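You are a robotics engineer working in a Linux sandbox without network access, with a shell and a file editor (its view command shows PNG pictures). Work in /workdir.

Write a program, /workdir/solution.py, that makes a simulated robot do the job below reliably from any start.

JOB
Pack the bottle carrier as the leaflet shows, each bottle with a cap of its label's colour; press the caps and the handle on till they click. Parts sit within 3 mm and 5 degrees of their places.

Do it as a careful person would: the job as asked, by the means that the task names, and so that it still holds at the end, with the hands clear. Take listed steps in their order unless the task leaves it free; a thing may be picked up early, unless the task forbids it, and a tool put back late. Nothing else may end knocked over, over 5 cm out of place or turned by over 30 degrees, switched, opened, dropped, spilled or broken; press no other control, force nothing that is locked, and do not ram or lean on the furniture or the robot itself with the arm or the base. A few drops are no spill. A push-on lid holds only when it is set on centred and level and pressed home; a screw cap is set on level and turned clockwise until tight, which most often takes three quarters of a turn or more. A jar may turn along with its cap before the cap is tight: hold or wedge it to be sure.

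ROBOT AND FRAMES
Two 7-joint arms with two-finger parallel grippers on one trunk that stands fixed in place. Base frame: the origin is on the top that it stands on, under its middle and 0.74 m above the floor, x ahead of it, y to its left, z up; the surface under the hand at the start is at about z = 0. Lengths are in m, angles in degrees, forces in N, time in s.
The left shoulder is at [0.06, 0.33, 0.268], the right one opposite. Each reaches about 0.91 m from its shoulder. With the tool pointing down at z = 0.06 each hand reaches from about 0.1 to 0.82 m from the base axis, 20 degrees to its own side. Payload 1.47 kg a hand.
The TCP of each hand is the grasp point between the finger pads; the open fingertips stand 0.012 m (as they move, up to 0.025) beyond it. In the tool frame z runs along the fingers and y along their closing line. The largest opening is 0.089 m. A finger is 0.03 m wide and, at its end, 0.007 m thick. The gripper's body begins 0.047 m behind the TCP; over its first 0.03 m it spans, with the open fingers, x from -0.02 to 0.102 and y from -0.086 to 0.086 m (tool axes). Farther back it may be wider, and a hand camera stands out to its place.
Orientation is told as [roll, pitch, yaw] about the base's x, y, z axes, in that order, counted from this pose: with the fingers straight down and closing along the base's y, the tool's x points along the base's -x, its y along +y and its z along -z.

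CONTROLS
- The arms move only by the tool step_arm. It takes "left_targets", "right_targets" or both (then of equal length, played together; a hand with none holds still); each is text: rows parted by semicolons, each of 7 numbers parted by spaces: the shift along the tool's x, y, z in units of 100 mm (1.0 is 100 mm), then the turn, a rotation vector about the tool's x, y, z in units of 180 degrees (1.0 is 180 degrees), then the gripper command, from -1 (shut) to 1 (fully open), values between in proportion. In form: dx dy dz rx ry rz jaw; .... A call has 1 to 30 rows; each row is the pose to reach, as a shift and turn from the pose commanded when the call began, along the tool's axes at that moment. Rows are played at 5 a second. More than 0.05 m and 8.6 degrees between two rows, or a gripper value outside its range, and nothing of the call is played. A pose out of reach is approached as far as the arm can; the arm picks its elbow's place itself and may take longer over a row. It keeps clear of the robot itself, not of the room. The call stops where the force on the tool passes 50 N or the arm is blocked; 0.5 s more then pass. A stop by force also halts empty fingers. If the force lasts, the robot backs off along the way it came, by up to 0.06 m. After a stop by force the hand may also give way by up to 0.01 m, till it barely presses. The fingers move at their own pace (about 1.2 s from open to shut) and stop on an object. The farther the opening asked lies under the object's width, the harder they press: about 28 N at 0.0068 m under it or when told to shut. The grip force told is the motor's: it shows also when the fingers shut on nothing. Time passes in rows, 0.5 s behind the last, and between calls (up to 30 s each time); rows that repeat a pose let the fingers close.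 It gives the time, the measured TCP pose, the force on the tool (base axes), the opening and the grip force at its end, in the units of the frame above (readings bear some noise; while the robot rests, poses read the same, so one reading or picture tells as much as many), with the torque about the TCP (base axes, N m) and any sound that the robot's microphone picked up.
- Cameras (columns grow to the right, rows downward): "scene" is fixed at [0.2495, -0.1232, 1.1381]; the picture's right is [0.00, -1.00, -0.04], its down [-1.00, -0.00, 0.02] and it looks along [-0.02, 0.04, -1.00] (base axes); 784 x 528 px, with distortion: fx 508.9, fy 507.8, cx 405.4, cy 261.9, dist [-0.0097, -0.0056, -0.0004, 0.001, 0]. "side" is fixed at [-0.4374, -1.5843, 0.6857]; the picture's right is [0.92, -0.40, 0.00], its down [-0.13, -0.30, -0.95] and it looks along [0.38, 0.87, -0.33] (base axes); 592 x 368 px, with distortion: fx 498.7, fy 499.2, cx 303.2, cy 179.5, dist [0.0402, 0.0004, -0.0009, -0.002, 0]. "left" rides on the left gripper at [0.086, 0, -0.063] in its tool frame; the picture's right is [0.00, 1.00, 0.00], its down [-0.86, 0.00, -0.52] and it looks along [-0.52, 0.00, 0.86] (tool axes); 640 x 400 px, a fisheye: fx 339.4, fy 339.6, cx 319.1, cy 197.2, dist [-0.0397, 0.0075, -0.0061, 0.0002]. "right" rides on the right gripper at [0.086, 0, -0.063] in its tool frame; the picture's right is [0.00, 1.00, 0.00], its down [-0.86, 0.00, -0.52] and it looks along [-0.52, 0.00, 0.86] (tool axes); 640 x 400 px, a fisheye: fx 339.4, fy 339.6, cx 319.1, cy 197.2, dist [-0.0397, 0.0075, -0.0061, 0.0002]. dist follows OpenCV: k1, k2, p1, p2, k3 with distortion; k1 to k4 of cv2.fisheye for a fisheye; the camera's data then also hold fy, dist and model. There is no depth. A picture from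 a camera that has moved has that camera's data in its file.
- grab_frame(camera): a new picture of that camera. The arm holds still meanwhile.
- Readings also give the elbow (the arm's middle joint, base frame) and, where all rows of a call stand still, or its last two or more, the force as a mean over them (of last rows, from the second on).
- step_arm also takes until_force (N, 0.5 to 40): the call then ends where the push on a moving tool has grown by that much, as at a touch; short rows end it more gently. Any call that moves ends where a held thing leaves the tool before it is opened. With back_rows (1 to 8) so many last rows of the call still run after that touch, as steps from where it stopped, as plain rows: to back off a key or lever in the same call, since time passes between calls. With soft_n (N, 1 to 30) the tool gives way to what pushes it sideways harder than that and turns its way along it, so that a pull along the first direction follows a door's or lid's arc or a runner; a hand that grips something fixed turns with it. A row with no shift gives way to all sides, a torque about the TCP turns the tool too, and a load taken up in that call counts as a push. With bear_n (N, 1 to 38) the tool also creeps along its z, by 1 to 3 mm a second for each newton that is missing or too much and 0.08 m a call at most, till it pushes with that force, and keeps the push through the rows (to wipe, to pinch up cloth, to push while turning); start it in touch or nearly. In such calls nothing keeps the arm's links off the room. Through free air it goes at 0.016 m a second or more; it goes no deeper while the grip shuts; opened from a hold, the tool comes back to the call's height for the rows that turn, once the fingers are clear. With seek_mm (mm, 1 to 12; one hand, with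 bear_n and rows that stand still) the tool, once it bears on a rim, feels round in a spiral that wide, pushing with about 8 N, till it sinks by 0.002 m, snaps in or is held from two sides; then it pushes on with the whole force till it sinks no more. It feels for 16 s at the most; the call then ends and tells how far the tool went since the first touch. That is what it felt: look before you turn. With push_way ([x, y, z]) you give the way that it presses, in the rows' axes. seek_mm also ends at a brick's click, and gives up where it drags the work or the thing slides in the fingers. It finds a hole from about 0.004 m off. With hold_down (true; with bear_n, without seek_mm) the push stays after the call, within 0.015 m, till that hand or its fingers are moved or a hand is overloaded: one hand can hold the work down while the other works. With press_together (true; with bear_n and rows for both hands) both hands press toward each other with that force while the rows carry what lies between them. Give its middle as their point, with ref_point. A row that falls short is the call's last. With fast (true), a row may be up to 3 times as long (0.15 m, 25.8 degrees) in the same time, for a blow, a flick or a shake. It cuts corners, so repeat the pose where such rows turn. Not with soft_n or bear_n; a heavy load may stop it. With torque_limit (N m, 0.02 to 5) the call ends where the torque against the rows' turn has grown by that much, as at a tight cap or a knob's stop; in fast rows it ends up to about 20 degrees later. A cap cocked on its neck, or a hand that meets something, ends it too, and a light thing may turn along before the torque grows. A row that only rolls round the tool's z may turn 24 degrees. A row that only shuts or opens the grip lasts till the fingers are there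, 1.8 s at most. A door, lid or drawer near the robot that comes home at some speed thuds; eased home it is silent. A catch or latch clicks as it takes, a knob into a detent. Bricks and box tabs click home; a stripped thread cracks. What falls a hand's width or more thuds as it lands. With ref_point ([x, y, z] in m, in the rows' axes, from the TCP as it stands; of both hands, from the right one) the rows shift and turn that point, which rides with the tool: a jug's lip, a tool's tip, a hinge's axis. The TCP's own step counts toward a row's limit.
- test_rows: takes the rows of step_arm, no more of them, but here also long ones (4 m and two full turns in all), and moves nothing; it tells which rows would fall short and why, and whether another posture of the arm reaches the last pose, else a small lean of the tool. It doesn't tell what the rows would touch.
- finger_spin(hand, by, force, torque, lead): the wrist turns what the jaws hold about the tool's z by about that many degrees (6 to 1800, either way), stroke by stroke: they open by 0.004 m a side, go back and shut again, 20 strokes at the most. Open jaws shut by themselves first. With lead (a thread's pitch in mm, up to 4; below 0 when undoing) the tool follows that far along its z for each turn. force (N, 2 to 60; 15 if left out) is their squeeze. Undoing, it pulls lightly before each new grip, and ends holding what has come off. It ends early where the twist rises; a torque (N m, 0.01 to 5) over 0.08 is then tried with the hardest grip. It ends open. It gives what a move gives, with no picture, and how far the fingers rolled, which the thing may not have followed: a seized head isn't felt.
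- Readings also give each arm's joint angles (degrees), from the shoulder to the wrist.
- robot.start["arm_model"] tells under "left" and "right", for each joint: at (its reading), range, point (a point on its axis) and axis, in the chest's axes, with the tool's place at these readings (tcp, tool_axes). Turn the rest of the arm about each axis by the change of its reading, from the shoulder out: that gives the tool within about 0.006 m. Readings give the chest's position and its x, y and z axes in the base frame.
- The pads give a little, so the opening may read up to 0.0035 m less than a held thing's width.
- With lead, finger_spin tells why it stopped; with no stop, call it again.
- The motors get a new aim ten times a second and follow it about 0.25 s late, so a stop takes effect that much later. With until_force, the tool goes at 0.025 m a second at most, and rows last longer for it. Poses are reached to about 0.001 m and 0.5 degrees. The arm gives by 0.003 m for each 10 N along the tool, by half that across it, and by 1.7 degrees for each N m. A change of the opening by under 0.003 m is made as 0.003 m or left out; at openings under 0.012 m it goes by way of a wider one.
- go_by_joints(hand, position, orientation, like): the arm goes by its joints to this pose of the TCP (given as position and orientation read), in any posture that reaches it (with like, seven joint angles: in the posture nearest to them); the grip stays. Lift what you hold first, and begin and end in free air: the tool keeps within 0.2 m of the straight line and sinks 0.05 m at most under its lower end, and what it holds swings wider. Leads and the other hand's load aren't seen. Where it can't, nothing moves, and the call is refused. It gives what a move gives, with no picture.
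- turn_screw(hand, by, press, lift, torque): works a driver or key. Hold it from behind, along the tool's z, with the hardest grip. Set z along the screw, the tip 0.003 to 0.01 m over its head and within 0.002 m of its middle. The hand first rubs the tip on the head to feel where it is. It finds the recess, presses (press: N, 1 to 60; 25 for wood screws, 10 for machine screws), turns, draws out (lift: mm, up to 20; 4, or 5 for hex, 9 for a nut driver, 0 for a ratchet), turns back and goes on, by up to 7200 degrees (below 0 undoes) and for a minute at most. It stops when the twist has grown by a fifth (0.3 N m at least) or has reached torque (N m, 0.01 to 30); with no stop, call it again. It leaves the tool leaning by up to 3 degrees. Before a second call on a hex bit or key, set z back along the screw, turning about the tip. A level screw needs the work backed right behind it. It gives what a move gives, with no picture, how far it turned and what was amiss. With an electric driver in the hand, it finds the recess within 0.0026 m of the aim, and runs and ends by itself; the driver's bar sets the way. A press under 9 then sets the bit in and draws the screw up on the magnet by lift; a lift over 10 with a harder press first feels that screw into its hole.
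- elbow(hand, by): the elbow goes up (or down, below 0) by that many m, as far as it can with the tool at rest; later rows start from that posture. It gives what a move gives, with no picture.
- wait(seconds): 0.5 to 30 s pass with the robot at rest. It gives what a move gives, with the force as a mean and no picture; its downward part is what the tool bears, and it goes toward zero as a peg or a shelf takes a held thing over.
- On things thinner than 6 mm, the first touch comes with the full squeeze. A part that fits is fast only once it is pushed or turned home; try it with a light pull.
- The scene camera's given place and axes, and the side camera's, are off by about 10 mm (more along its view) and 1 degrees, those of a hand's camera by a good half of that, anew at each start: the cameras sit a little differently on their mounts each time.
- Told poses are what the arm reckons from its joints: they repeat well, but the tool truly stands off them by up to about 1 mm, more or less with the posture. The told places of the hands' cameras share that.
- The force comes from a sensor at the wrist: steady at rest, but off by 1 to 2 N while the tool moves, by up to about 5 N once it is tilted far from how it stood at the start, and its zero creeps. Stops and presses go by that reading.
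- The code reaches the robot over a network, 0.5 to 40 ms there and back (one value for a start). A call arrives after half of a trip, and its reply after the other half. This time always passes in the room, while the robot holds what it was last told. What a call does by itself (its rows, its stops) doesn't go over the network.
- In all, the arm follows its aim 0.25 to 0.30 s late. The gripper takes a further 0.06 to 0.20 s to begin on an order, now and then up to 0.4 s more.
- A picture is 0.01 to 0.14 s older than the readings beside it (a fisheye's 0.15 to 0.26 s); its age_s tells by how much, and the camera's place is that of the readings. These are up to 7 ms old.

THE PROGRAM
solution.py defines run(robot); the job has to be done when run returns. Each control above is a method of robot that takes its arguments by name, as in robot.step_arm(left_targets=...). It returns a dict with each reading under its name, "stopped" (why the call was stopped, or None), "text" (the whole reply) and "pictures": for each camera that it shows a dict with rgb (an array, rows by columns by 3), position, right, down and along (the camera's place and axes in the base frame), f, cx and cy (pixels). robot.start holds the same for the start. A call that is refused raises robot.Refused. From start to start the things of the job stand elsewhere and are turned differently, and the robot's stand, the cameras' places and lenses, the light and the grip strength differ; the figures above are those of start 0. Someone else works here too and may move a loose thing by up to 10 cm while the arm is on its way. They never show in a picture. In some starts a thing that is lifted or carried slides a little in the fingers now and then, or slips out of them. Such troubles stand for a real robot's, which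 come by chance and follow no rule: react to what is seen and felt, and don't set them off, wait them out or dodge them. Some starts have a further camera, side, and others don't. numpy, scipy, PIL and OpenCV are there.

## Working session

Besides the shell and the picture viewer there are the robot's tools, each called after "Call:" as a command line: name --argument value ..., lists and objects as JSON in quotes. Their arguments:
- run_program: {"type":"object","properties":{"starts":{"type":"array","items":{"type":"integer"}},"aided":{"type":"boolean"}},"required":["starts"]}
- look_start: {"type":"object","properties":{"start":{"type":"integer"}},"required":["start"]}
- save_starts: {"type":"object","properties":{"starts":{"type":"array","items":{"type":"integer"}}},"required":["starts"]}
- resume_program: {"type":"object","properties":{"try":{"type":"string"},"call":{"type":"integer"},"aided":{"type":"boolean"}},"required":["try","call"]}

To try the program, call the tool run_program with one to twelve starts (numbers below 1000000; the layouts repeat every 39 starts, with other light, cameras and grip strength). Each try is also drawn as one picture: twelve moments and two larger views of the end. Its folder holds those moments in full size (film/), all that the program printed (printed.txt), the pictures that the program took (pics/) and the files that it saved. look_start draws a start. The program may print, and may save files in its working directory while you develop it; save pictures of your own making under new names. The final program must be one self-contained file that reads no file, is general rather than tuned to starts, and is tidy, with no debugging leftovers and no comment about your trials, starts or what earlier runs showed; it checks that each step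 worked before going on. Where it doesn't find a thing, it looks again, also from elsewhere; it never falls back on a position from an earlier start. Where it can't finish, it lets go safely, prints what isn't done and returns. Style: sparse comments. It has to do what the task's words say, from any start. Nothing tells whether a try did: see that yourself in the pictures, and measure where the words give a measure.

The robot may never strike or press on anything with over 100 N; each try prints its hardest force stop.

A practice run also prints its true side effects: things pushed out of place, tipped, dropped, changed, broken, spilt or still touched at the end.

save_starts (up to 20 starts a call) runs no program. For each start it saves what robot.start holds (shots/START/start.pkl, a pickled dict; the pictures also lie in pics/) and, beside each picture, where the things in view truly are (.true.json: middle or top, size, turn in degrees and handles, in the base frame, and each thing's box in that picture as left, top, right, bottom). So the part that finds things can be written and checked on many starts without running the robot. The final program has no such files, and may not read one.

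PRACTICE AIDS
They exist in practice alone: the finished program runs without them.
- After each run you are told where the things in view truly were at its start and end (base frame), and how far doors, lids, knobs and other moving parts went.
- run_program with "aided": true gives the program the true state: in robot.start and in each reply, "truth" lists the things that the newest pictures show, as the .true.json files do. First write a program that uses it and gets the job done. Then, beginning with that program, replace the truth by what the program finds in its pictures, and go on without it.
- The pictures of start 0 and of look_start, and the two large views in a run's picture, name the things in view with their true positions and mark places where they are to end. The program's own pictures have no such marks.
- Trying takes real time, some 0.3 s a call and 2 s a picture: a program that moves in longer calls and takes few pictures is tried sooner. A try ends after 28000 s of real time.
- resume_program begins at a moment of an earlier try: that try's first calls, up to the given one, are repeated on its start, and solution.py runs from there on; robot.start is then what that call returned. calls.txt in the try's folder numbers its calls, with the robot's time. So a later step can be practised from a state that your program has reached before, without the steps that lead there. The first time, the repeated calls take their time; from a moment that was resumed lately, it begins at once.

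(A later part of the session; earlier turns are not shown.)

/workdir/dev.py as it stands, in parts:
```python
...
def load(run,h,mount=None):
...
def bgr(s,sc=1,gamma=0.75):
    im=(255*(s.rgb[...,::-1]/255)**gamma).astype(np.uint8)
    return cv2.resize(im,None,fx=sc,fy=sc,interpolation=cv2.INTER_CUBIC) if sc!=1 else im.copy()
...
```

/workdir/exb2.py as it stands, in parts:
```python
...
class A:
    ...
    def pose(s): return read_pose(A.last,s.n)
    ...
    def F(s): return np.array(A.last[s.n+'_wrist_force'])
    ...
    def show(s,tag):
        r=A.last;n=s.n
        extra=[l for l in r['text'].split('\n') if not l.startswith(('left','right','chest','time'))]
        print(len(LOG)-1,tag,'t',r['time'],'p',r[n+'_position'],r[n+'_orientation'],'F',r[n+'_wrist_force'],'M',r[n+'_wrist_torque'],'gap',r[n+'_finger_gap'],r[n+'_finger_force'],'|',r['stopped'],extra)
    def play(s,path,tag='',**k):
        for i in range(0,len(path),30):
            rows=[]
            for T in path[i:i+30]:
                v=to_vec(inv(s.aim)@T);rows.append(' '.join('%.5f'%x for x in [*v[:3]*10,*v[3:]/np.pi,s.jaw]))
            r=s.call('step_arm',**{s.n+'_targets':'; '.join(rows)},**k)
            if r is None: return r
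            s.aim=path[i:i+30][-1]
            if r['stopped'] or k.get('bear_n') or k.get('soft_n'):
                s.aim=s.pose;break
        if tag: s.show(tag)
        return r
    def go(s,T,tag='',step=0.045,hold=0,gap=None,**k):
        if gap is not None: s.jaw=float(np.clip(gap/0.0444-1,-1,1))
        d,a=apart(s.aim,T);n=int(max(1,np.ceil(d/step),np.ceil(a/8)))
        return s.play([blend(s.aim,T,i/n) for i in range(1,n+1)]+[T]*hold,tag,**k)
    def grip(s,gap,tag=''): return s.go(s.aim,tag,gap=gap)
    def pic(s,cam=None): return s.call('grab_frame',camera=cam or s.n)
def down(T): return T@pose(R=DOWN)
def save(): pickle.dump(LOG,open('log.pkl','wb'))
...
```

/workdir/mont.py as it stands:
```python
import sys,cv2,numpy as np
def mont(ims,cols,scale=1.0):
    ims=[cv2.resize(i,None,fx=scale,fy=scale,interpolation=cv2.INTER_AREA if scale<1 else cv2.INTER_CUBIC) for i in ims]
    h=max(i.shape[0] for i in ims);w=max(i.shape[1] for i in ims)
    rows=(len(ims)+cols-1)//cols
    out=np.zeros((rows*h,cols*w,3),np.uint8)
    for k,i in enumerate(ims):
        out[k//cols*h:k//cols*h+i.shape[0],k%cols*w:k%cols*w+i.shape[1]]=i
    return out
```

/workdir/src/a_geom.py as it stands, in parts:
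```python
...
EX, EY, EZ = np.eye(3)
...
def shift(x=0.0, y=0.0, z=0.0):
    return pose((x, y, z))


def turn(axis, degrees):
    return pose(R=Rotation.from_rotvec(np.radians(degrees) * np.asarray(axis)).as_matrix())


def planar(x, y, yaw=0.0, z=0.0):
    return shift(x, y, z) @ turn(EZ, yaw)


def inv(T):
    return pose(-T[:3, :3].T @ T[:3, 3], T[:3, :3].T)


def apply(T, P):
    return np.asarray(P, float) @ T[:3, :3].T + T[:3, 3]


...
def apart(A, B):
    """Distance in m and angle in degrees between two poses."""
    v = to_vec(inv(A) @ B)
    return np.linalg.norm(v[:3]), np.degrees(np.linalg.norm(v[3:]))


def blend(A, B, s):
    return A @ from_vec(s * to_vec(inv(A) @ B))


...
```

Call:
run_program --starts '[13]'

```text
start 13: the program ran to its end; ended at 25 s after 24 calls; force stops 0; side effects: none; picture: runs/007_start13/film.png
truly, at the start (base frame, m): wooden bottle carrier middle [0.279, -0.111, 0.089], turned -97.0 degrees; long divider middle [0.456, -0.262, 0.038], turned -83.0 degrees; short divider middle [0.377, -0.272, 0.038], turned -83.0 degrees; short divider middle [0.416, -0.267, 0.038], turned -83.0 degrees; oil bottle middle [0.402, 0.033, 0.063], turned 147.0 degrees; oil bottle middle [0.365, 0.121, 0.063], turned -161.0 degrees; vinegar bottle middle [0.262, 0.224, 0.063], turned -3.0 degrees; vinegar bottle middle [0.267, 0.151, 0.063], turned -83.0 degrees; must bottle middle [0.165, 0.319, 0.063], turned -21.0 degrees; must bottle middle [0.236, 0.382, 0.063], turned -105.0 degrees; green bottle cap middle [0.196, 0.029, 0.014], turned -19.0 degrees; green bottle cap middle [0.225, 0.096, 0.014], turned -103.0 degrees; red bottle cap middle [0.088, -0.191, 0.014], turned -109.0 degrees; red bottle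 cap middle [0.242, -0.277, 0.014], turned -89.0 degrees; blue bottle cap middle [0.217, -0.44, 0.014], turned 51.0 degrees; blue bottle cap middle [0.159, -0.189, 0.014], turned 106.0 degrees
truly, at the end (base frame, m): wooden bottle carrier middle [0.279, -0.111, 0.089], turned -97.0 degrees; long divider middle [0.455, -0.253, 0.038], turned -83.0 degrees; short divider middle [0.377, -0.272, 0.038], turned -83.0 degrees; short divider middle [0.416, -0.267, 0.038], turned -83.0 degrees; oil bottle middle [0.402, 0.033, 0.063], turned 147.0 degrees; oil bottle middle [0.365, 0.121, 0.063], turned -161.0 degrees; vinegar bottle middle [0.262, 0.224, 0.063], turned -3.0 degrees; vinegar bottle middle [0.267, 0.151, 0.063], turned -83.0 degrees; must bottle middle [0.165, 0.319, 0.063], turned -21.0 degrees; must bottle middle [0.236, 0.382, 0.063], turned -105.0 degrees; green bottle cap middle [0.196, 0.029, 0.014], turned -19.0 degrees; green bottle cap middle [0.225, 0.096, 0.014], turned -103.0 degrees; red bottle cap middle [0.088, -0.191, 0.014], turned -109.0 degrees; red bottle cap middle [0.242, -0.277, 0.014], turned -89.0 degrees; blue bottle cap middle [0.217, -0.44, 0.014], turned 51.0 degrees; blue bottle cap middle [0.159, -0.189, 0.014], turned 106.0 degrees
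1 park t 3.0 p [0.3006, 0.4495, 0.36] [0.0, 0.0, 0.0] F [-0.1, -0.1, -0.1] M [0.02, -0.02, 0.0] gap 0.0887 0.0 | None []
2 above t 5.8 p [0.4515, -0.2227, 0.3003] [-0.2, -0.1, -83.0] F [0.1, -0.3, 0.0] M [0.03, 0.02, 0.0] gap 0.0248 0.0 | None []
3 near t 7.5 p [0.4509, -0.2233, 0.1307] [-0.1, -0.1, -83.0] F [0.0, -0.1, 0.3] M [0.01, 0.0, 0.0] gap 0.0248 0.0 | None []
5 grasp t 8.9 p [0.4512, -0.2228, 0.0816] [-0.2, -0.1, -83.0] F [-0.3, 0.1, 0.6] M [-0.02, -0.04, 0.0] gap 0.0248 0.1 | None []
6 shut t 10.3 p [0.4511, -0.2228, 0.0815] [-0.1, -0.1, -83.0] F [-0.1, 0.2, 0.6] M [-0.02, -0.01, 0.0] gap 0.0047 26.5 | None []
8 pull t 11.7 p [0.4511, -0.2233, 0.1207] [-0.1, -0.1, -83.0] F [-0.1, 0.1, 0.3] M [-0.01, -0.01, 0.0] gap 0.0 22.9 | stopped in row 5 (right hand): the held thing left the tool; the commanded pose is now the measured one ['stopped in row 5 (right hand): the held thing left the tool; the commanded pose is now the measured one']
9 lift t 13.4 p [0.451, -0.2233, 0.28] [0.1, 0.0, -82.9] F [0.1, 0.1, 0.3] M [-0.02, 0.01, -0.01] gap 0.0 22.2 | None []
11 over t 15.6 p [0.2842, -0.0722, 0.2796] [0.0, -0.1, -96.9] F [0.2, 0.3, 0.2] M [-0.05, 0.04, 0.0] gap 0.0 22.6 | None []
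13 entry t 17.2 p [0.2843, -0.0728, 0.1511] [-0.1, -0.1, -96.9] F [-0.1, 0.1, 0.3] M [-0.02, -0.02, -0.01] gap 0.0 22.5 | None []
16 in t 19.5 p [0.2839, -0.0725, 0.1368] [-0.1, -0.1, -96.9] F [-0.4, 0.0, 0.2] M [0.0, -0.05, 0.0] gap 0.0 22.9 | None []
18 in2 t 21.5 p [0.2844, -0.0722, 0.1041] [-0.1, -0.1, -96.9] F [-0.1, 0.5, 0.5] M [-0.06, -0.01, 0.0] gap 0.0 22.1 | None []
20 open t 22.7 p [0.2842, -0.0722, 0.104] [-0.1, -0.1, -96.9] F [-0.3, 0.4, 0.3] M [-0.06, -0.04, -0.01] gap 0.02 0.0 | None []
22 up t 24.5 p [0.2839, -0.0728, 0.2505] [-0.1, -0.1, -96.9] F [0.0, -0.2, 0.3] M [0.02, 0.01, -0.01] gap 0.02 0.1 | None []
```

```bash
cd /workdir; ls runs/007_start13/pics; python -c "
from dev import *
S=load('007','right')
cv2.imwrite('v/a.png',mont([bgr(s) for s in S[:4]],2))
"
```

```text
000_left.json
000_left.png
000_right.json
000_right.png
000_scene.json
000_scene.png
000_side.json
000_side.png
005_right.json
005_right.png
008_right.json
008_right.png
012_right.json
012_right.png
014_right.json
014_right.png
017_right.json
017_right.png
018_scene.json
018_scene.png
020_right.json
020_right.png
022_right.json
022_right.png
025_right.json
025_right.png
027_right.json
027_right.png
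028_scene.json
028_scene.png
```

View /workdir/v/a.png

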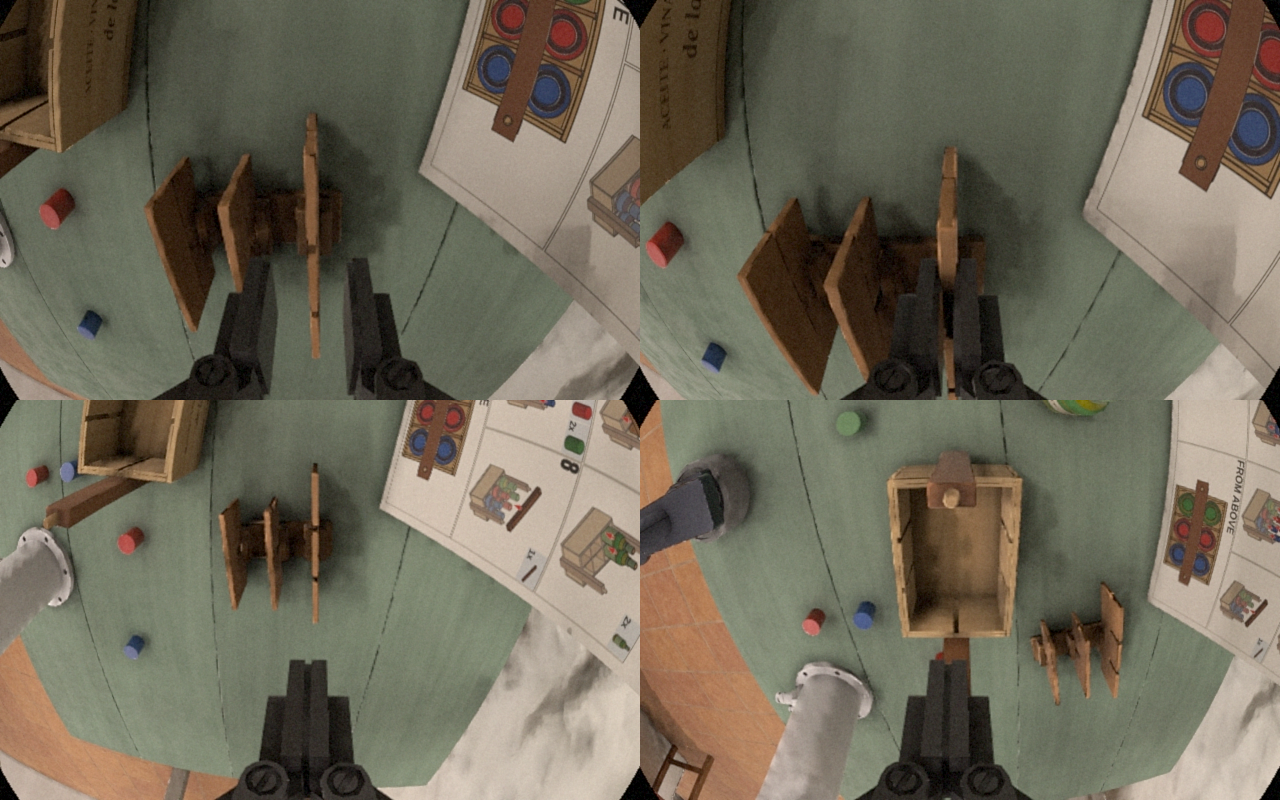

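```bash
cd /workdir; cat > ex5.py <<'EOF'
def run(robot):
  try:
    R=A(robot,'right');L=A(robot,'left')
    C=planar(0.2792,-0.111,-97)
    L.go(down(planar(0.3,0.45,0,0.36)),'park')
    up=lambda T,z: pose([T[0,3],T[1,3],z],T[:3,:3])
    D=planar(0.456,-0.262,-83)
    off=0.039
    G=down(D@shift(-off,0,0.068+0.013))
    R.go(up(G,0.3),'above',gap=0.025)
    R.go(up(G,0.13),'near',hold=2)
    R.go(G,'grasp',hold=1,step=0.02)
    R.grip(0,'shut');R.pic();R.pic('side')
    for z in (0.085,0.09,0.095,0.10,0.11,0.12,0.14):
        R.go(up(G,z),'pull',step=0.003,hold=1);R.pic();R.pic('side')
  finally: save()
EOF
cat src/a_geom.py exb2.py ex5.py > solution.py
```

```text
(no output)
```

Call:
run_program --starts '[13]'

```text
start 13: the program ran to its end; ended at 21 s after 28 calls; force stops 0; side effects: bc long is still touched; picture: runs/008_start13/film.png
truly, at the start (base frame, m): wooden bottle carrier middle [0.279, -0.111, 0.089], turned -97.0 degrees; long divider middle [0.456, -0.262, 0.038], turned -83.0 degrees; short divider middle [0.377, -0.272, 0.038], turned -83.0 degrees; short divider middle [0.416, -0.267, 0.038], turned -83.0 degrees; oil bottle middle [0.402, 0.033, 0.063], turned 147.0 degrees; oil bottle middle [0.365, 0.121, 0.063], turned -161.0 degrees; vinegar bottle middle [0.262, 0.224, 0.063], turned -3.0 degrees; vinegar bottle middle [0.267, 0.151, 0.063], turned -83.0 degrees; must bottle middle [0.165, 0.319, 0.063], turned -21.0 degrees; must bottle middle [0.236, 0.382, 0.063], turned -105.0 degrees; green bottle cap middle [0.196, 0.029, 0.014], turned -19.0 degrees; green bottle cap middle [0.225, 0.096, 0.014], turned -103.0 degrees; red bottle cap middle [0.088, -0.191, 0.014], turned -109.0 degrees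; red bottle cap middle [0.242, -0.277, 0.014], turned -89.0 degrees; blue bottle cap middle [0.217, -0.44, 0.014], turned 51.0 degrees; blue bottle cap middle [0.159, -0.189, 0.014], turned 106.0 degrees
truly, at the end (base frame, m): wooden bottle carrier middle [0.279, -0.111, 0.089], turned -97.0 degrees; long divider middle [0.456, -0.261, 0.097], turned -83.0 degrees; short divider middle [0.377, -0.272, 0.038], turned -83.0 degrees; short divider middle [0.416, -0.267, 0.038], turned -83.0 degrees; oil bottle middle [0.402, 0.033, 0.063], turned 147.0 degrees; oil bottle middle [0.365, 0.121, 0.063], turned -161.0 degrees; vinegar bottle middle [0.262, 0.224, 0.063], turned -3.0 degrees; vinegar bottle middle [0.267, 0.151, 0.063], turned -83.0 degrees; must bottle middle [0.165, 0.319, 0.063], turned -21.0 degrees; must bottle middle [0.236, 0.382, 0.063], turned -105.0 degrees; green bottle cap middle [0.196, 0.029, 0.014], turned -19.0 degrees; green bottle cap middle [0.225, 0.096, 0.014], turned -103.0 degrees; red bottle cap middle [0.088, -0.191, 0.014], turned -109.0 degrees; red bottle cap middle [0.242, -0.277, 0.014], turned -89.0 degrees; blue bottle cap middle [0.217, -0.44, 0.014], turned 51.0 degrees; blue bottle cap middle [0.159, -0.189, 0.014], turned 106.0 degrees
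1 park t 3.0 p [0.3006, 0.4495, 0.36] [0.0, 0.0, 0.0] F [-0.1, -0.1, -0.1] M [0.02, -0.02, 0.0] gap 0.0887 0.0 | None []
2 above t 5.8 p [0.4515, -0.2227, 0.3003] [-0.2, -0.1, -83.0] F [0.1, -0.3, 0.0] M [0.03, 0.02, 0.0] gap 0.0248 0.0 | None []
3 near t 7.5 p [0.4509, -0.2233, 0.1307] [-0.1, -0.1, -83.0] F [0.0, -0.1, 0.3] M [0.01, 0.0, 0.0] gap 0.0248 0.0 | None []
4 grasp t 8.9 p [0.451, -0.2231, 0.0815] [-0.1, -0.1, -83.0] F [-0.3, -0.1, 0.4] M [0.02, -0.03, 0.0] gap 0.0248 0.1 | None []
5 shut t 10.3 p [0.451, -0.2231, 0.0815] [-0.1, -0.1, -83.0] F [-0.3, -0.2, 0.5] M [0.04, -0.04, 0.0] gap 0.0047 26.3 | None []
8 pull t 11.5 p [0.4509, -0.2231, 0.0853] [-0.1, -0.1, -83.0] F [-0.1, 0.0, 0.2] M [0.01, -0.01, 0.0] gap 0.0047 26.3 | None []
11 pull t 12.8 p [0.4515, -0.2233, 0.0898] [-0.1, -0.1, -83.0] F [0.1, -0.2, 0.3] M [0.03, 0.04, -0.01] gap 0.0047 26.6 | None []
14 pull t 14.0 p [0.4515, -0.223, 0.0951] [-0.1, -0.1, -83.0] F [-0.1, -0.2, 0.0] M [0.04, -0.01, -0.01] gap 0.0047 26.5 | None []
17 pull t 15.3 p [0.4509, -0.2231, 0.1004] [-0.1, -0.1, -83.0] F [0.1, 0.1, 0.1] M [0.0, 0.02, -0.01] gap 0.0047 26.1 | None []
20 pull t 16.9 p [0.4509, -0.2231, 0.1106] [-0.1, -0.1, -83.0] F [0.0, 0.2, -0.2] M [-0.01, 0.0, -0.01] gap 0.0047 25.9 | None []
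23 pull t 18.6 p [0.4516, -0.2232, 0.1203] [-0.1, -0.1, -83.0] F [-0.2, 0.3, -0.3] M [-0.04, -0.02, -0.01] gap 0.0047 26.6 | None []
26 pull t 20.8 p [0.4514, -0.223, 0.1404] [-0.1, -0.1, -83.0] F [0.1, 0.4, -0.5] M [-0.04, 0.02, 0.0] gap 0.0047 26.5 | None []
```

```bash
cd /workdir; cat > ex5.py <<'EOF'
up=lambda T,z: pose([T[0,3],T[1,3],z],T[:3,:3])
def divider(R,D,P,off,zrel):
    G=down(D@shift(-off,0,0.068+0.012))
    R.go(up(R.aim,0.28))
    R.go(up(G,0.28),gap=0.025)
    R.go(up(G,0.11),hold=0)
    R.go(G,'grasp',hold=1,step=0.02)
    R.grip(0,'shut')
    R.go(up(G,0.12),'pull',step=0.01,hold=2)
    R.go(up(G,0.28),'lift',hold=2);R.pic()
    P=down(P@shift(-off,0,0))
    R.go(up(P,0.28),'over',hold=2);R.pic()
    z0=0.072+0.072
    R.go(up(P,z0+0.006),'entry',hold=2);R.pic()
    R.go(up(P,z0-0.008),'in',step=0.002,until_force=4);R.pic()
    R.go(up(P,zrel),'in2',step=0.005,until_force=6);R.pic()
    R.grip(0.02,'open');R.pic()
    R.go(up(P,0.25),'up',hold=2);R.pic()
def run(robot):
  try:
    R=A(robot,'right');L=A(robot,'left')
    C=planar(0.2792,-0.111,-97)
    L.go(down(planar(0.3,0.45,0,0.36)),'park')
    divider(R,planar(0.456,-0.262,-83),C,0.039,0.104)
    divider(R,planar(0.416,-0.267,-83),C@planar(0.0245,0,-90),0.025,0.09)
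    divider(R,planar(0.377,-0.272,-83),C@planar(-0.0245,0,-90),0.025,0.09)
    R.pic('scene')
  finally: save()
EOF
cat src/a_geom.py exb2.py ex5.py > solution.py
```

```text
(no output)
```

Call:
run_program --starts '[13]'

```text
start 13: the program ran to its end; ended at 68 s after 62 calls; force stops 0; side effects: none; picture: runs/009_start13/film.png
truly, at the start (base frame, m): wooden bottle carrier middle [0.279, -0.111, 0.089], turned -97.0 degrees; long divider middle [0.456, -0.262, 0.038], turned -83.0 degrees; short divider middle [0.377, -0.272, 0.038], turned -83.0 degrees; short divider middle [0.416, -0.267, 0.038], turned -83.0 degrees; oil bottle middle [0.402, 0.033, 0.063], turned 147.0 degrees; oil bottle middle [0.365, 0.121, 0.063], turned -161.0 degrees; vinegar bottle middle [0.262, 0.224, 0.063], turned -3.0 degrees; vinegar bottle middle [0.267, 0.151, 0.063], turned -83.0 degrees; must bottle middle [0.165, 0.319, 0.063], turned -21.0 degrees; must bottle middle [0.236, 0.382, 0.063], turned -105.0 degrees; green bottle cap middle [0.196, 0.029, 0.014], turned -19.0 degrees; green bottle cap middle [0.225, 0.096, 0.014], turned -103.0 degrees; red bottle cap middle [0.088, -0.191, 0.014], turned -109.0 degrees; red bottle cap middle [0.242, -0.277, 0.014], turned -89.0 degrees; blue bottle cap middle [0.217, -0.44, 0.014], turned 51.0 degrees; blue bottle cap middle [0.159, -0.189, 0.014], turned 106.0 degrees
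truly, at the end (base frame, m): wooden bottle carrier middle [0.279, -0.111, 0.089], turned -97.0 degrees; long divider middle [0.279, -0.111, 0.038], turned -97.0 degrees; short divider middle [0.279, -0.086, 0.09], turned 173.0 degrees; short divider middle [0.272, -0.133, 0.098], turned 174.0 degrees; oil bottle middle [0.402, 0.033, 0.063], turned 147.0 degrees; oil bottle middle [0.365, 0.121, 0.063], turned -161.0 degrees; vinegar bottle middle [0.262, 0.224, 0.063], turned -3.0 degrees; vinegar bottle middle [0.267, 0.151, 0.063], turned -83.0 degrees; must bottle middle [0.165, 0.319, 0.063], turned -21.0 degrees; must bottle middle [0.236, 0.382, 0.063], turned -105.0 degrees; green bottle cap middle [0.196, 0.029, 0.014], turned -19.0 degrees; green bottle cap middle [0.225, 0.096, 0.014], turned -103.0 degrees; red bottle cap middle [0.088, -0.191, 0.014], turned -109.0 degrees; red bottle cap middle [0.242, -0.277, 0.014], turned -89.0 degrees; blue bottle cap middle [0.217, -0.44, 0.014], turned 51.0 degrees; blue bottle cap middle [0.159, -0.189, 0.014], turned 106.0 degrees
.0047 25.9 | stopped in row 2 (right hand): the force on the tool changed by as much as was asked; the commanded pose now lies on the row's line, as far along as the tool got ["stopped in row 2 (right hand): the force on the tool changed by as much as was asked; the commanded pose now lies on the row's line, as far along as the tool got"]
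38 open t 44.2 p [0.3011, -0.1393, 0.1447] [0.2, 0.0, 172.9] F [-0.3, 0.0, 0.1] M [0.0, -0.03, 0.0] gap 0.02 0.1 | None []
40 up t 45.8 p [0.3, -0.1395, 0.2491] [-0.1, -0.1, 173.0] F [-0.4, 0.0, 0.1] M [0.0, -0.05, -0.01] gap 0.02 0.0 | None []
45 grasp t 52.3 p [0.3736, -0.2478, 0.0794] [0.0, 0.0, -83.1] F [0.4, -0.1, 0.3] M [0.01, 0.08, -0.01] gap 0.0248 0.1 | None []
46 shut t 53.7 p [0.3736, -0.2478, 0.0794] [0.0, 0.0, -83.1] F [0.5, 0.0, 0.2] M [0.0, 0.09, -0.01] gap 0.0047 26.3 | None []
47 pull t 55.5 p [0.3731, -0.2475, 0.12] [0.0, 0.0, -83.1] F [-0.3, 0.1, -0.1] M [0.0, -0.03, -0.02] gap 0.0047 25.9 | None []
48 lift t 57.2 p [0.3734, -0.2482, 0.2791] [0.0, 0.0, -83.1] F [-0.3, -0.1, -0.1] M [0.02, -0.04, -0.01] gap 0.0047 26.2 | None []
50 over t 60.9 p [0.306, -0.0905, 0.2795] [-0.1, 0.1, 173.1] F [-0.1, -0.1, 0.1] M [0.01, 0.0, -0.01] gap 0.0047 26.4 | None []
52 entry t 62.5 p [0.3062, -0.0909, 0.1495] [-0.1, 0.1, 173.2] F [-0.2, 0.1, 0.4] M [-0.02, -0.02, 0.0] gap 0.0047 26.8 | None []
54 in t 64.3 p [0.3068, -0.0898, 0.1432] [-0.1, 0.0, 173.2] F [-0.2, -0.1, 1.5] M [0.04, 0.14, 0.01] gap 0.0047 26.2 | stopped in row 6 (right hand): the force on the tool changed by as much as was asked; the commanded pose now lies on the row's line, as far along as the tool got ["stopped in row 6 (right hand): the force on the tool changed by as much as was asked; the commanded pose now lies on the row's line, as far along as the tool got"]
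56 in2 t 65.4 p [0.3065, -0.0904, 0.1426] [-0.2, -0.3, 173.3] F [-0.2, 0.0, 0.4] M [0.0, -0.02, -0.01] gap 0.0047 26.6 | stopped in row 3 (right hand): the force on the tool changed by as much as was asked; the commanded pose now lies on the row's line, as far along as the tool got ["stopped in row 3 (right hand): the force on the tool changed by as much as was asked; the commanded pose now lies on the row's line, as far along as the tool got"]
58 open t 66.6 p [0.3061, -0.0903, 0.1426] [-0.2, -0.1, 173.1] F [0.0, 0.2, 0.4] M [-0.03, 0.01, 0.0] gap 0.02 0.1 | None []
60 up t 68.2 p [0.3059, -0.0893, 0.2503] [0.1, 0.2, 172.7] F [0.1, 0.4, 0.6] M [-0.05, 0.03, -0.01] gap 0.02 0.0 | None []
```

```bash
cd /workdir; cut -c1-170 runs/009_start13/printed.txt | head -24; python -c "
from dev import *
S=load('009','right')
cv2.imwrite('v/a.png',mont([bgr(S[i]) for i in (0,2,3,6,9,10,13,17,20)],3))
"
```

```text
1 park t 3.0 p [0.3006, 0.4495, 0.36] [0.0, 0.0, 0.0] F [-0.1, -0.1, -0.1] M [0.02, -0.02, 0.0] gap 0.0887 0.0 | None []
5 grasp t 9.3 p [0.4511, -0.2234, 0.0805] [-0.1, 0.0, -83.1] F [0.0, 0.5, 0.2] M [-0.07, 0.0, 0.0] gap 0.0248 0.0 | None []
6 shut t 10.6 p [0.4511, -0.2234, 0.0804] [-0.1, 0.0, -83.1] F [0.0, 0.5, 0.2] M [-0.07, 0.01, 0.0] gap 0.0047 25.9 | None []
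7 pull t 12.4 p [0.4511, -0.223, 0.1207] [0.0, 0.0, -83.1] F [-0.4, 0.2, -0.2] M [-0.01, -0.05, -0.01] gap 0.0047 26.3 | None []
8 lift t 14.2 p [0.4512, -0.2236, 0.2807] [0.0, 0.0, -83.1] F [-0.2, 0.0, 0.0] M [0.02, -0.02, 0.0] gap 0.0047 26.2 | None []
10 over t 16.4 p [0.2845, -0.0719, 0.2803] [0.0, 0.2, -97.0] F [-0.1, 0.0, -0.2] M [0.0, -0.02, 0.0] gap 0.0047 26.3 | None []
12 entry t 18.0 p [0.2844, -0.0718, 0.1509] [0.0, 0.2, -97.0] F [-0.2, 0.3, 0.1] M [-0.03, -0.03, 0.0] gap 0.0047 26.5 | None []
14 in t 19.9 p [0.2844, -0.0716, 0.1432] [0.0, 0.2, -97.0] F [-0.3, 0.1, 0.1] M [-0.05, -0.03, 0.0] gap 0.0047 26.9 | stopped in row 6 (right hand): the force on the tool
16 in2 t 20.9 p [0.2849, -0.0712, 0.1429] [0.0, 0.1, -97.0] F [-0.3, -0.3, 0.2] M [-0.02, 0.02, 0.0] gap 0.0047 26.3 | stopped in row 2 (right hand): the force on the too
18 open t 21.9 p [0.2844, -0.0724, 0.1426] [0.0, 0.2, -97.0] F [-0.2, 0.2, 0.1] M [-0.03, -0.02, 0.0] gap 0.02 0.0 | None []
20 up t 23.6 p [0.2833, -0.0732, 0.2506] [0.0, -0.1, -97.0] F [0.0, 0.3, -0.1] M [-0.05, 0.0, -0.01] gap 0.02 0.0 | None []
25 grasp t 30.1 p [0.4126, -0.2432, 0.0811] [-0.1, -0.2, -83.0] F [-0.4, 0.0, 0.3] M [0.0, -0.05, -0.01] gap 0.0248 0.2 | None []
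26 shut t 31.4 p [0.4126, -0.2432, 0.0809] [-0.1, -0.2, -83.0] F [-0.5, 0.0, 0.4] M [0.0, -0.06, -0.01] gap 0.0047 26.4 | None []
27 pull t 33.2 p [0.4121, -0.243, 0.1208] [-0.1, -0.2, -83.0] F [-0.1, 0.2, -0.2] M [-0.02, 0.0, -0.01] gap 0.0047 26.2 | None []
28 lift t 35.0 p [0.412, -0.2424, 0.2807] [-0.1, -0.2, -83.0] F [-0.3, -0.1, -0.4] M [0.02, -0.03, -0.01] gap 0.0047 26.1 | None []
30 over t 38.6 p [0.301, -0.1386, 0.2809] [0.2, -0.1, 172.9] F [-0.4, -0.4, 0.1] M [0.06, -0.05, -0.01] gap 0.0047 27.1 | None []
32 entry t 40.2 p [0.3003, -0.1388, 0.1507] [0.2, -0.1, 172.9] F [0.2, -0.1, 0.3] M [0.01, 0.03, 0.0] gap 0.0047 26.4 | None []
34 in t 41.9 p [0.3011, -0.1387, 0.1448] [0.2, 0.0, 172.9] F [-0.2, -0.3, 0.4] M [-0.02, -0.07, 0.0] gap 0.0047 26.8 | stopped in row 6 (right hand): the force on the too
36 in2 t 43.0 p [0.3012, -0.1385, 0.1448] [0.2, 0.0, 172.9] F [-0.2, -0.4, 1.1] M [-0.01, 0.01, -0.01] gap 0.0047 25.9 | stopped in row 2 (right hand): the force on the t
38 open t 44.2 p [0.3011, -0.1393, 0.1447] [0.2, 0.0, 172.9] F [-0.3, 0.0, 0.1] M [0.0, -0.03, 0.0] gap 0.02 0.1 | None []
40 up t 45.8 p [0.3, -0.1395, 0.2491] [-0.1, -0.1, 173.0] F [-0.4, 0.0, 0.1] M [0.0, -0.05, -0.01] gap 0.02 0.0 | None []
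45 grasp t 52.3 p [0.3736, -0.2478, 0.0794] [0.0, 0.0, -83.1] F [0.4, -0.1, 0.3] M [0.01, 0.08, -0.01] gap 0.0248 0.1 | None []
46 shut t 53.7 p [0.3736, -0.2478, 0.0794] [0.0, 0.0, -83.1] F [0.5, 0.0, 0.2] M [0.0, 0.09, -0.01] gap 0.0047 26.3 | None []
47 pull t 55.5 p [0.3731, -0.2475, 0.12] [0.0, 0.0, -83.1] F [-0.3, 0.1, -0.1] M [0.0, -0.03, -0.02] gap 0.0047 25.9 | None []
```

View /workdir/v/a.png

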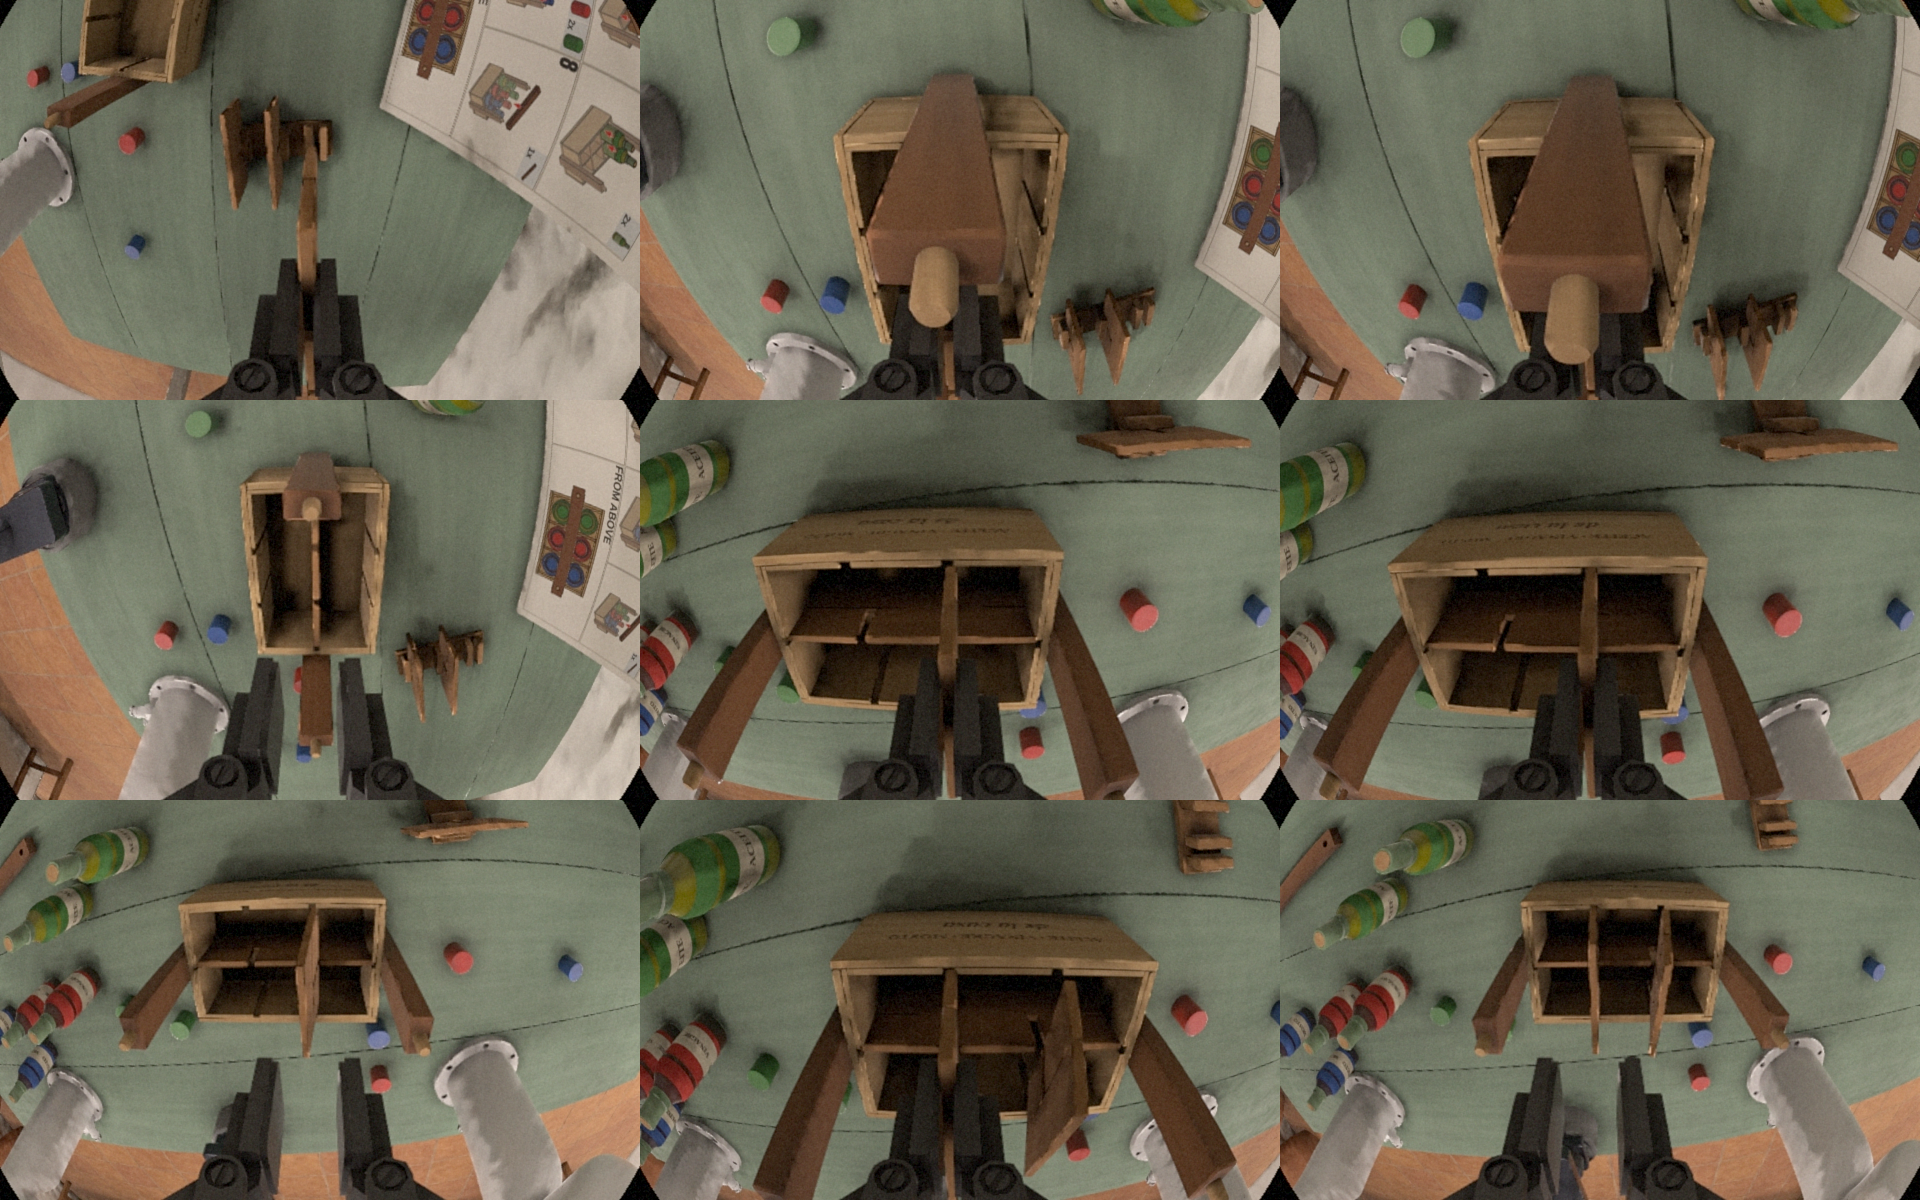

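```bash
cd /workdir; sed -n 28,38p runs/009_start13/calls.txt | cut -c1-150; sed -i "s/extra=\[l for l in r\['text'\].split('\\\\n') if not l.startswith(('left','right','chest','time'))\]/extra=[l[:200] for l in r['text'].split('\\\\n') if not l.startswith(('left','right','chest','time','stopped in'))]/; s/'|',r\['stopped'\],extra/'|',(r['stopped'] or '')[:75],extra/" exb2.py; grep -n "extra" exb2.py
cat > ex6.py <<'EOF'
up=lambda T,z: pose([T[0,3],T[1,3],z],T[:3,:3])
def run(robot):
  try:
    R=A(robot,'right');R.jaw=-1
    C=planar(0.2792,-0.111,-97)
    P=down(C@planar(0.0245,0,-90)@shift(-0.025,0,0))
    for dx,dy in [(0,0),(0.0015,0.0015),(-0.0015,0.001),(0,-0.002)]:
        Q=P@shift(dx,dy,0)
        R.go(up(Q,0.148),'entry',hold=1)
        R.play([R.aim]*3,'seek',bear_n=6,seek_mm=4);R.pic()
        R.go(up(R.aim,0.15),'out',step=0.01);R.pic()
  finally: save()
EOF
cat src/a_geom.py exb2.py ex6.py > solution.py
```

```text
28 35.0 s step_arm
29 35.0 s grab_frame
30 38.6 s step_arm
31 38.6 s grab_frame
32 40.2 s step_arm
33 40.2 s grab_frame
34 41.9 s step_arm
35 42.0 s grab_frame
36 43.0 s step_arm
37 43.0 s grab_frame
38 44.2 s step_arm
22:        extra=[l[:200] for l in r['text'].split('\n') if not l.startswith(('left','right','chest','time','stopped in'))]
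23:        print(len(LOG)-1,tag,'t',r['time'],'p',r[n+'_position'],r[n+'_orientation'],'F',r[n+'_wrist_force'],'M',r[n+'_wrist_torque'],'gap',r[n+'_finger_gap'],r[n+'_finger_force'],'|',(r['stopped'] or '')[:75],extra)
```

Call:
resume_program --try "009_start13" --call 32

```text
start 13: the program ran to its end; ended at 117 s after 20 calls; force stops 0; side effects: bc short1 is still touched; picture: runs/010_start13/film.png
truly, at the start (base frame, m): wooden bottle carrier middle [0.279, -0.111, 0.089], turned -97.0 degrees; long divider middle [0.456, -0.262, 0.038], turned -83.0 degrees; short divider middle [0.377, -0.272, 0.038], turned -83.0 degrees; short divider middle [0.416, -0.267, 0.038], turned -83.0 degrees; oil bottle middle [0.402, 0.033, 0.063], turned 147.0 degrees; oil bottle middle [0.365, 0.121, 0.063], turned -161.0 degrees; vinegar bottle middle [0.262, 0.224, 0.063], turned -3.0 degrees; vinegar bottle middle [0.267, 0.151, 0.063], turned -83.0 degrees; must bottle middle [0.165, 0.319, 0.063], turned -21.0 degrees; must bottle middle [0.236, 0.382, 0.063], turned -105.0 degrees; green bottle cap middle [0.196, 0.029, 0.014], turned -19.0 degrees; green bottle cap middle [0.225, 0.096, 0.014], turned -103.0 degrees; red bottle cap middle [0.088, -0.191, 0.014], turned -109.0 degrees; red bottle cap middle [0.242, -0.277, 0.014], turned -89.0 degrees; blue bottle cap middle [0.217, -0.44, 0.014], turned 51.0 degrees; blue bottle cap middle [0.159, -0.189, 0.014], turned 106.0 degrees
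truly, at the end (base frame, m): wooden bottle carrier middle [0.279, -0.114, 0.089], turned -97.0 degrees; long divider middle [0.279, -0.114, 0.038], turned -97.0 degrees; short divider middle [0.376, -0.272, 0.038], turned -83.0 degrees; short divider middle [0.276, -0.138, 0.109], turned 173.0 degrees; oil bottle middle [0.402, 0.033, 0.063], turned 147.0 degrees; oil bottle middle [0.365, 0.121, 0.063], turned -161.0 degrees; vinegar bottle middle [0.262, 0.224, 0.063], turned -3.0 degrees; vinegar bottle middle [0.267, 0.151, 0.063], turned -83.0 degrees; must bottle middle [0.165, 0.319, 0.063], turned -21.0 degrees; must bottle middle [0.236, 0.382, 0.063], turned -105.0 degrees; green bottle cap middle [0.196, 0.029, 0.014], turned -19.0 degrees; green bottle cap middle [0.225, 0.096, 0.014], turned -103.0 degrees; red bottle cap middle [0.088, -0.191, 0.014], turned -109.0 degrees; red bottle cap middle [0.242, -0.277, 0.014], turned -89.0 degrees; blue bottle cap middle [0.217, -0.44, 0.014], turned 51.0 degrees; blue bottle cap middle [0.159, -0.189, 0.014], turned 106.0 degrees
1 entry t 41.2 p [0.3018, -0.1391, 0.1476] [0.2, 0.0, 172.9] F [0.2, 0.3, 0.2] M [-0.05, 0.05, 0.0] gap 0.0047 26.3 |  []
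2 seek t 58.5 p [0.3016, -0.1395, 0.143] [-0.4, 0.6, 174.1] F [-0.3, -0.4, 6.1] M [0.05, -0.14, 0.0] gap 0.0047 26.7 |  ['the right tool went since the first touch: [-0.0003, -0.0007, -0.0017]']
4 out t 59.4 p [0.3013, -0.1403, 0.147] [-0.1, 0.2, 173.4] F [-0.1, 0.0, 0.2] M [0.0, -0.01, -0.01] gap 0.0047 26.4 |  []
6 entry t 60.4 p [0.3021, -0.1404, 0.1447] [0.2, -0.5, 172.2] F [0.4, 0.2, 0.1] M [-0.03, 0.06, -0.01] gap 0.0047 26.9 |  []
7 seek t 77.5 p [0.3024, -0.1402, 0.1418] [0.1, -0.2, 171.2] F [-2.4, 1.5, 6.6] M [0.0, -0.05, 0.01] gap 0.0047 26.5 |  ['the right tool went since the first touch: [-0.0001, -0.0001, -0.0015]']
9 out t 78.4 p [0.3017, -0.1414, 0.147] [0.4, -0.4, 172.0] F [0.1, -0.1, -0.2] M [0.02, 0.03, -0.01] gap 0.0047 26.0 |  []
11 entry t 79.4 p [0.3002, -0.1402, 0.1467] [0.1, -0.3, 173.7] F [2.1, -0.2, 3.2] M [0.07, 0.1, -0.03] gap 0.0047 25.8 |  []
12 seek t 96.9 p [0.302, -0.1405, 0.1403] [0.0, -0.3, 174.0] F [-0.2, 1.1, 2.4] M [0.0, 0.01, 0.0] gap 0.0047 26.5 |  ['the right tool went since the first touch: [0.0031, 0.0, -0.0016]']
14 out t 97.8 p [0.3023, -0.1415, 0.1491] [0.1, -0.4, 174.0] F [0.0, -0.2, 0.1] M [0.04, 0.02, -0.02] gap 0.0047 26.2 |  []
16 entry t 98.8 p [0.3014, -0.1365, 0.1468] [0.2, 0.1, 172.7] F [0.0, 0.3, 0.2] M [-0.04, 0.02, -0.02] gap 0.0047 26.0 |  []
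17 seek t 115.1 p [0.3026, -0.1405, 0.0783] [0.5, -5.4, 172.5] F [0.2, -0.4, 6.4] M [-0.03, -0.21, -0.19] gap 0.0053 26.4 |  ['the right tool went since the first touch: [0.0005, -0.0043, -0.0627]']
19 out t 117.3 p [0.3015, -0.1415, 0.1485] [0.5, -5.9, 172.6] F [0.1, 0.4, 0.1] M [-0.05, 0.02, -0.01] gap 0.0047 26.3 |  []
```

```bash
cd /workdir; python - <<'EOF'
s=open('exb2.py').read()
s=s.replace("""            if r['stopped'] or k.get('bear_n') or k.get('soft_n'):
                s.aim=s.pose;break""","""            if r['stopped'] and "row's line" in r['stopped']:
                c=[a0]+path[i:i+30];c=[blend(a,b,u) for a,b in zip(c,c[1:]) for u in np.linspace(0,1,21)]
                s.aim=min(c,key=lambda T:apart(T,s.pose)[0]);break
            if r['stopped'] or k.get('bear_n') or k.get('soft_n'):
                s.aim=s.pose;break""").replace("            rows=[]\n","            rows=[];a0=s.aim\n")
open('exb2.py','w').write(s)
EOF
cat > ex6.py <<'EOF'
up=lambda T,z: pose([T[0,3],T[1,3],z],T[:3,:3])
def insert(R,S,H,half,e):
    tool=lambda X: X@inv(H)
    def at(inward,side,depth,rise,swing=0):
        return tool(S@shift(e*(half-inward),side,0.072-depth)@turn(EZ,np.degrees(swing/2/half))@turn(EY,e*np.degrees(rise/2/half))@shift(-e*half,0,0))
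    def ends(): return (0.072-apply(R.pose@H,[[e*half,0,0],[-e*half,0,0]])[:,2])*1e3
    R.go(at(0.0012,0,-0.003,0.006),hold=1);print('ends',ends())
    R.go(at(0.0012,0,0.002,0.006),'poke',step=0.002);print('ends',ends())
    for a in (0.0012,0.0022,0.0032):
        if R.F[2]<1.3: break
        R.play([at(0.0012,s*a,0.002,0.006) for s in (0.5,1,1,0.5,0,-0.5,-1,-1,-0.5,0)],'sweep');print('ends',ends())
    R.go(at(0.0005,0,0.005,0.007),'deeper',step=0.002)
    R.go(at(-0.0008,0,0.005,0.007),'out',step=0.002)
    R.go(at(-0.0008,0,0.005,0.003),'lower',step=0.001);print('ends',ends())
    for a in (0.0012,0.0022,0.0032):
        if R.F[2]<1.3: break
        R.play([at(-0.0008,0,0.005,0.003,s*a) for s in (0.5,1,1,0.5,0,-0.5,-1,-1,-0.5,0)],'swing');print('ends',ends())
    R.go(at(0,0,0.008,0),'level',step=0.002,until_force=4);print('ends',ends())
    R.go(at(0,0,0.05,0),'down',step=0.005,until_force=4);print('ends',ends());R.pic()
    R.go(at(0,0,-0.004,0),'back',step=0.01);R.pic()
def run(robot):
  try:
    np.set_printoptions(precision=1,suppress=True)
    R=A(robot,'right');R.jaw=-1
    C=planar(0.2792,-0.111,-97)
    S=C@planar(0.0245,0,-90)
    R.aim=up(down(S@shift(-0.025,0,0)),0.15)
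    H=inv(down(shift(-0.025,0,0.073)))
    for dx,dy,e in [(0,0,-1),(0.001,0.0012,-1),(-0.001,0.001,1),(0,-0.0015,1)]:
        print('---',dx,dy,e)
        insert(R,S@shift(dx,dy,0),H,0.049,e)
  finally: save()
EOF
cat src/a_geom.py exb2.py ex6.py > solution.py
```

```text
(no output)
```

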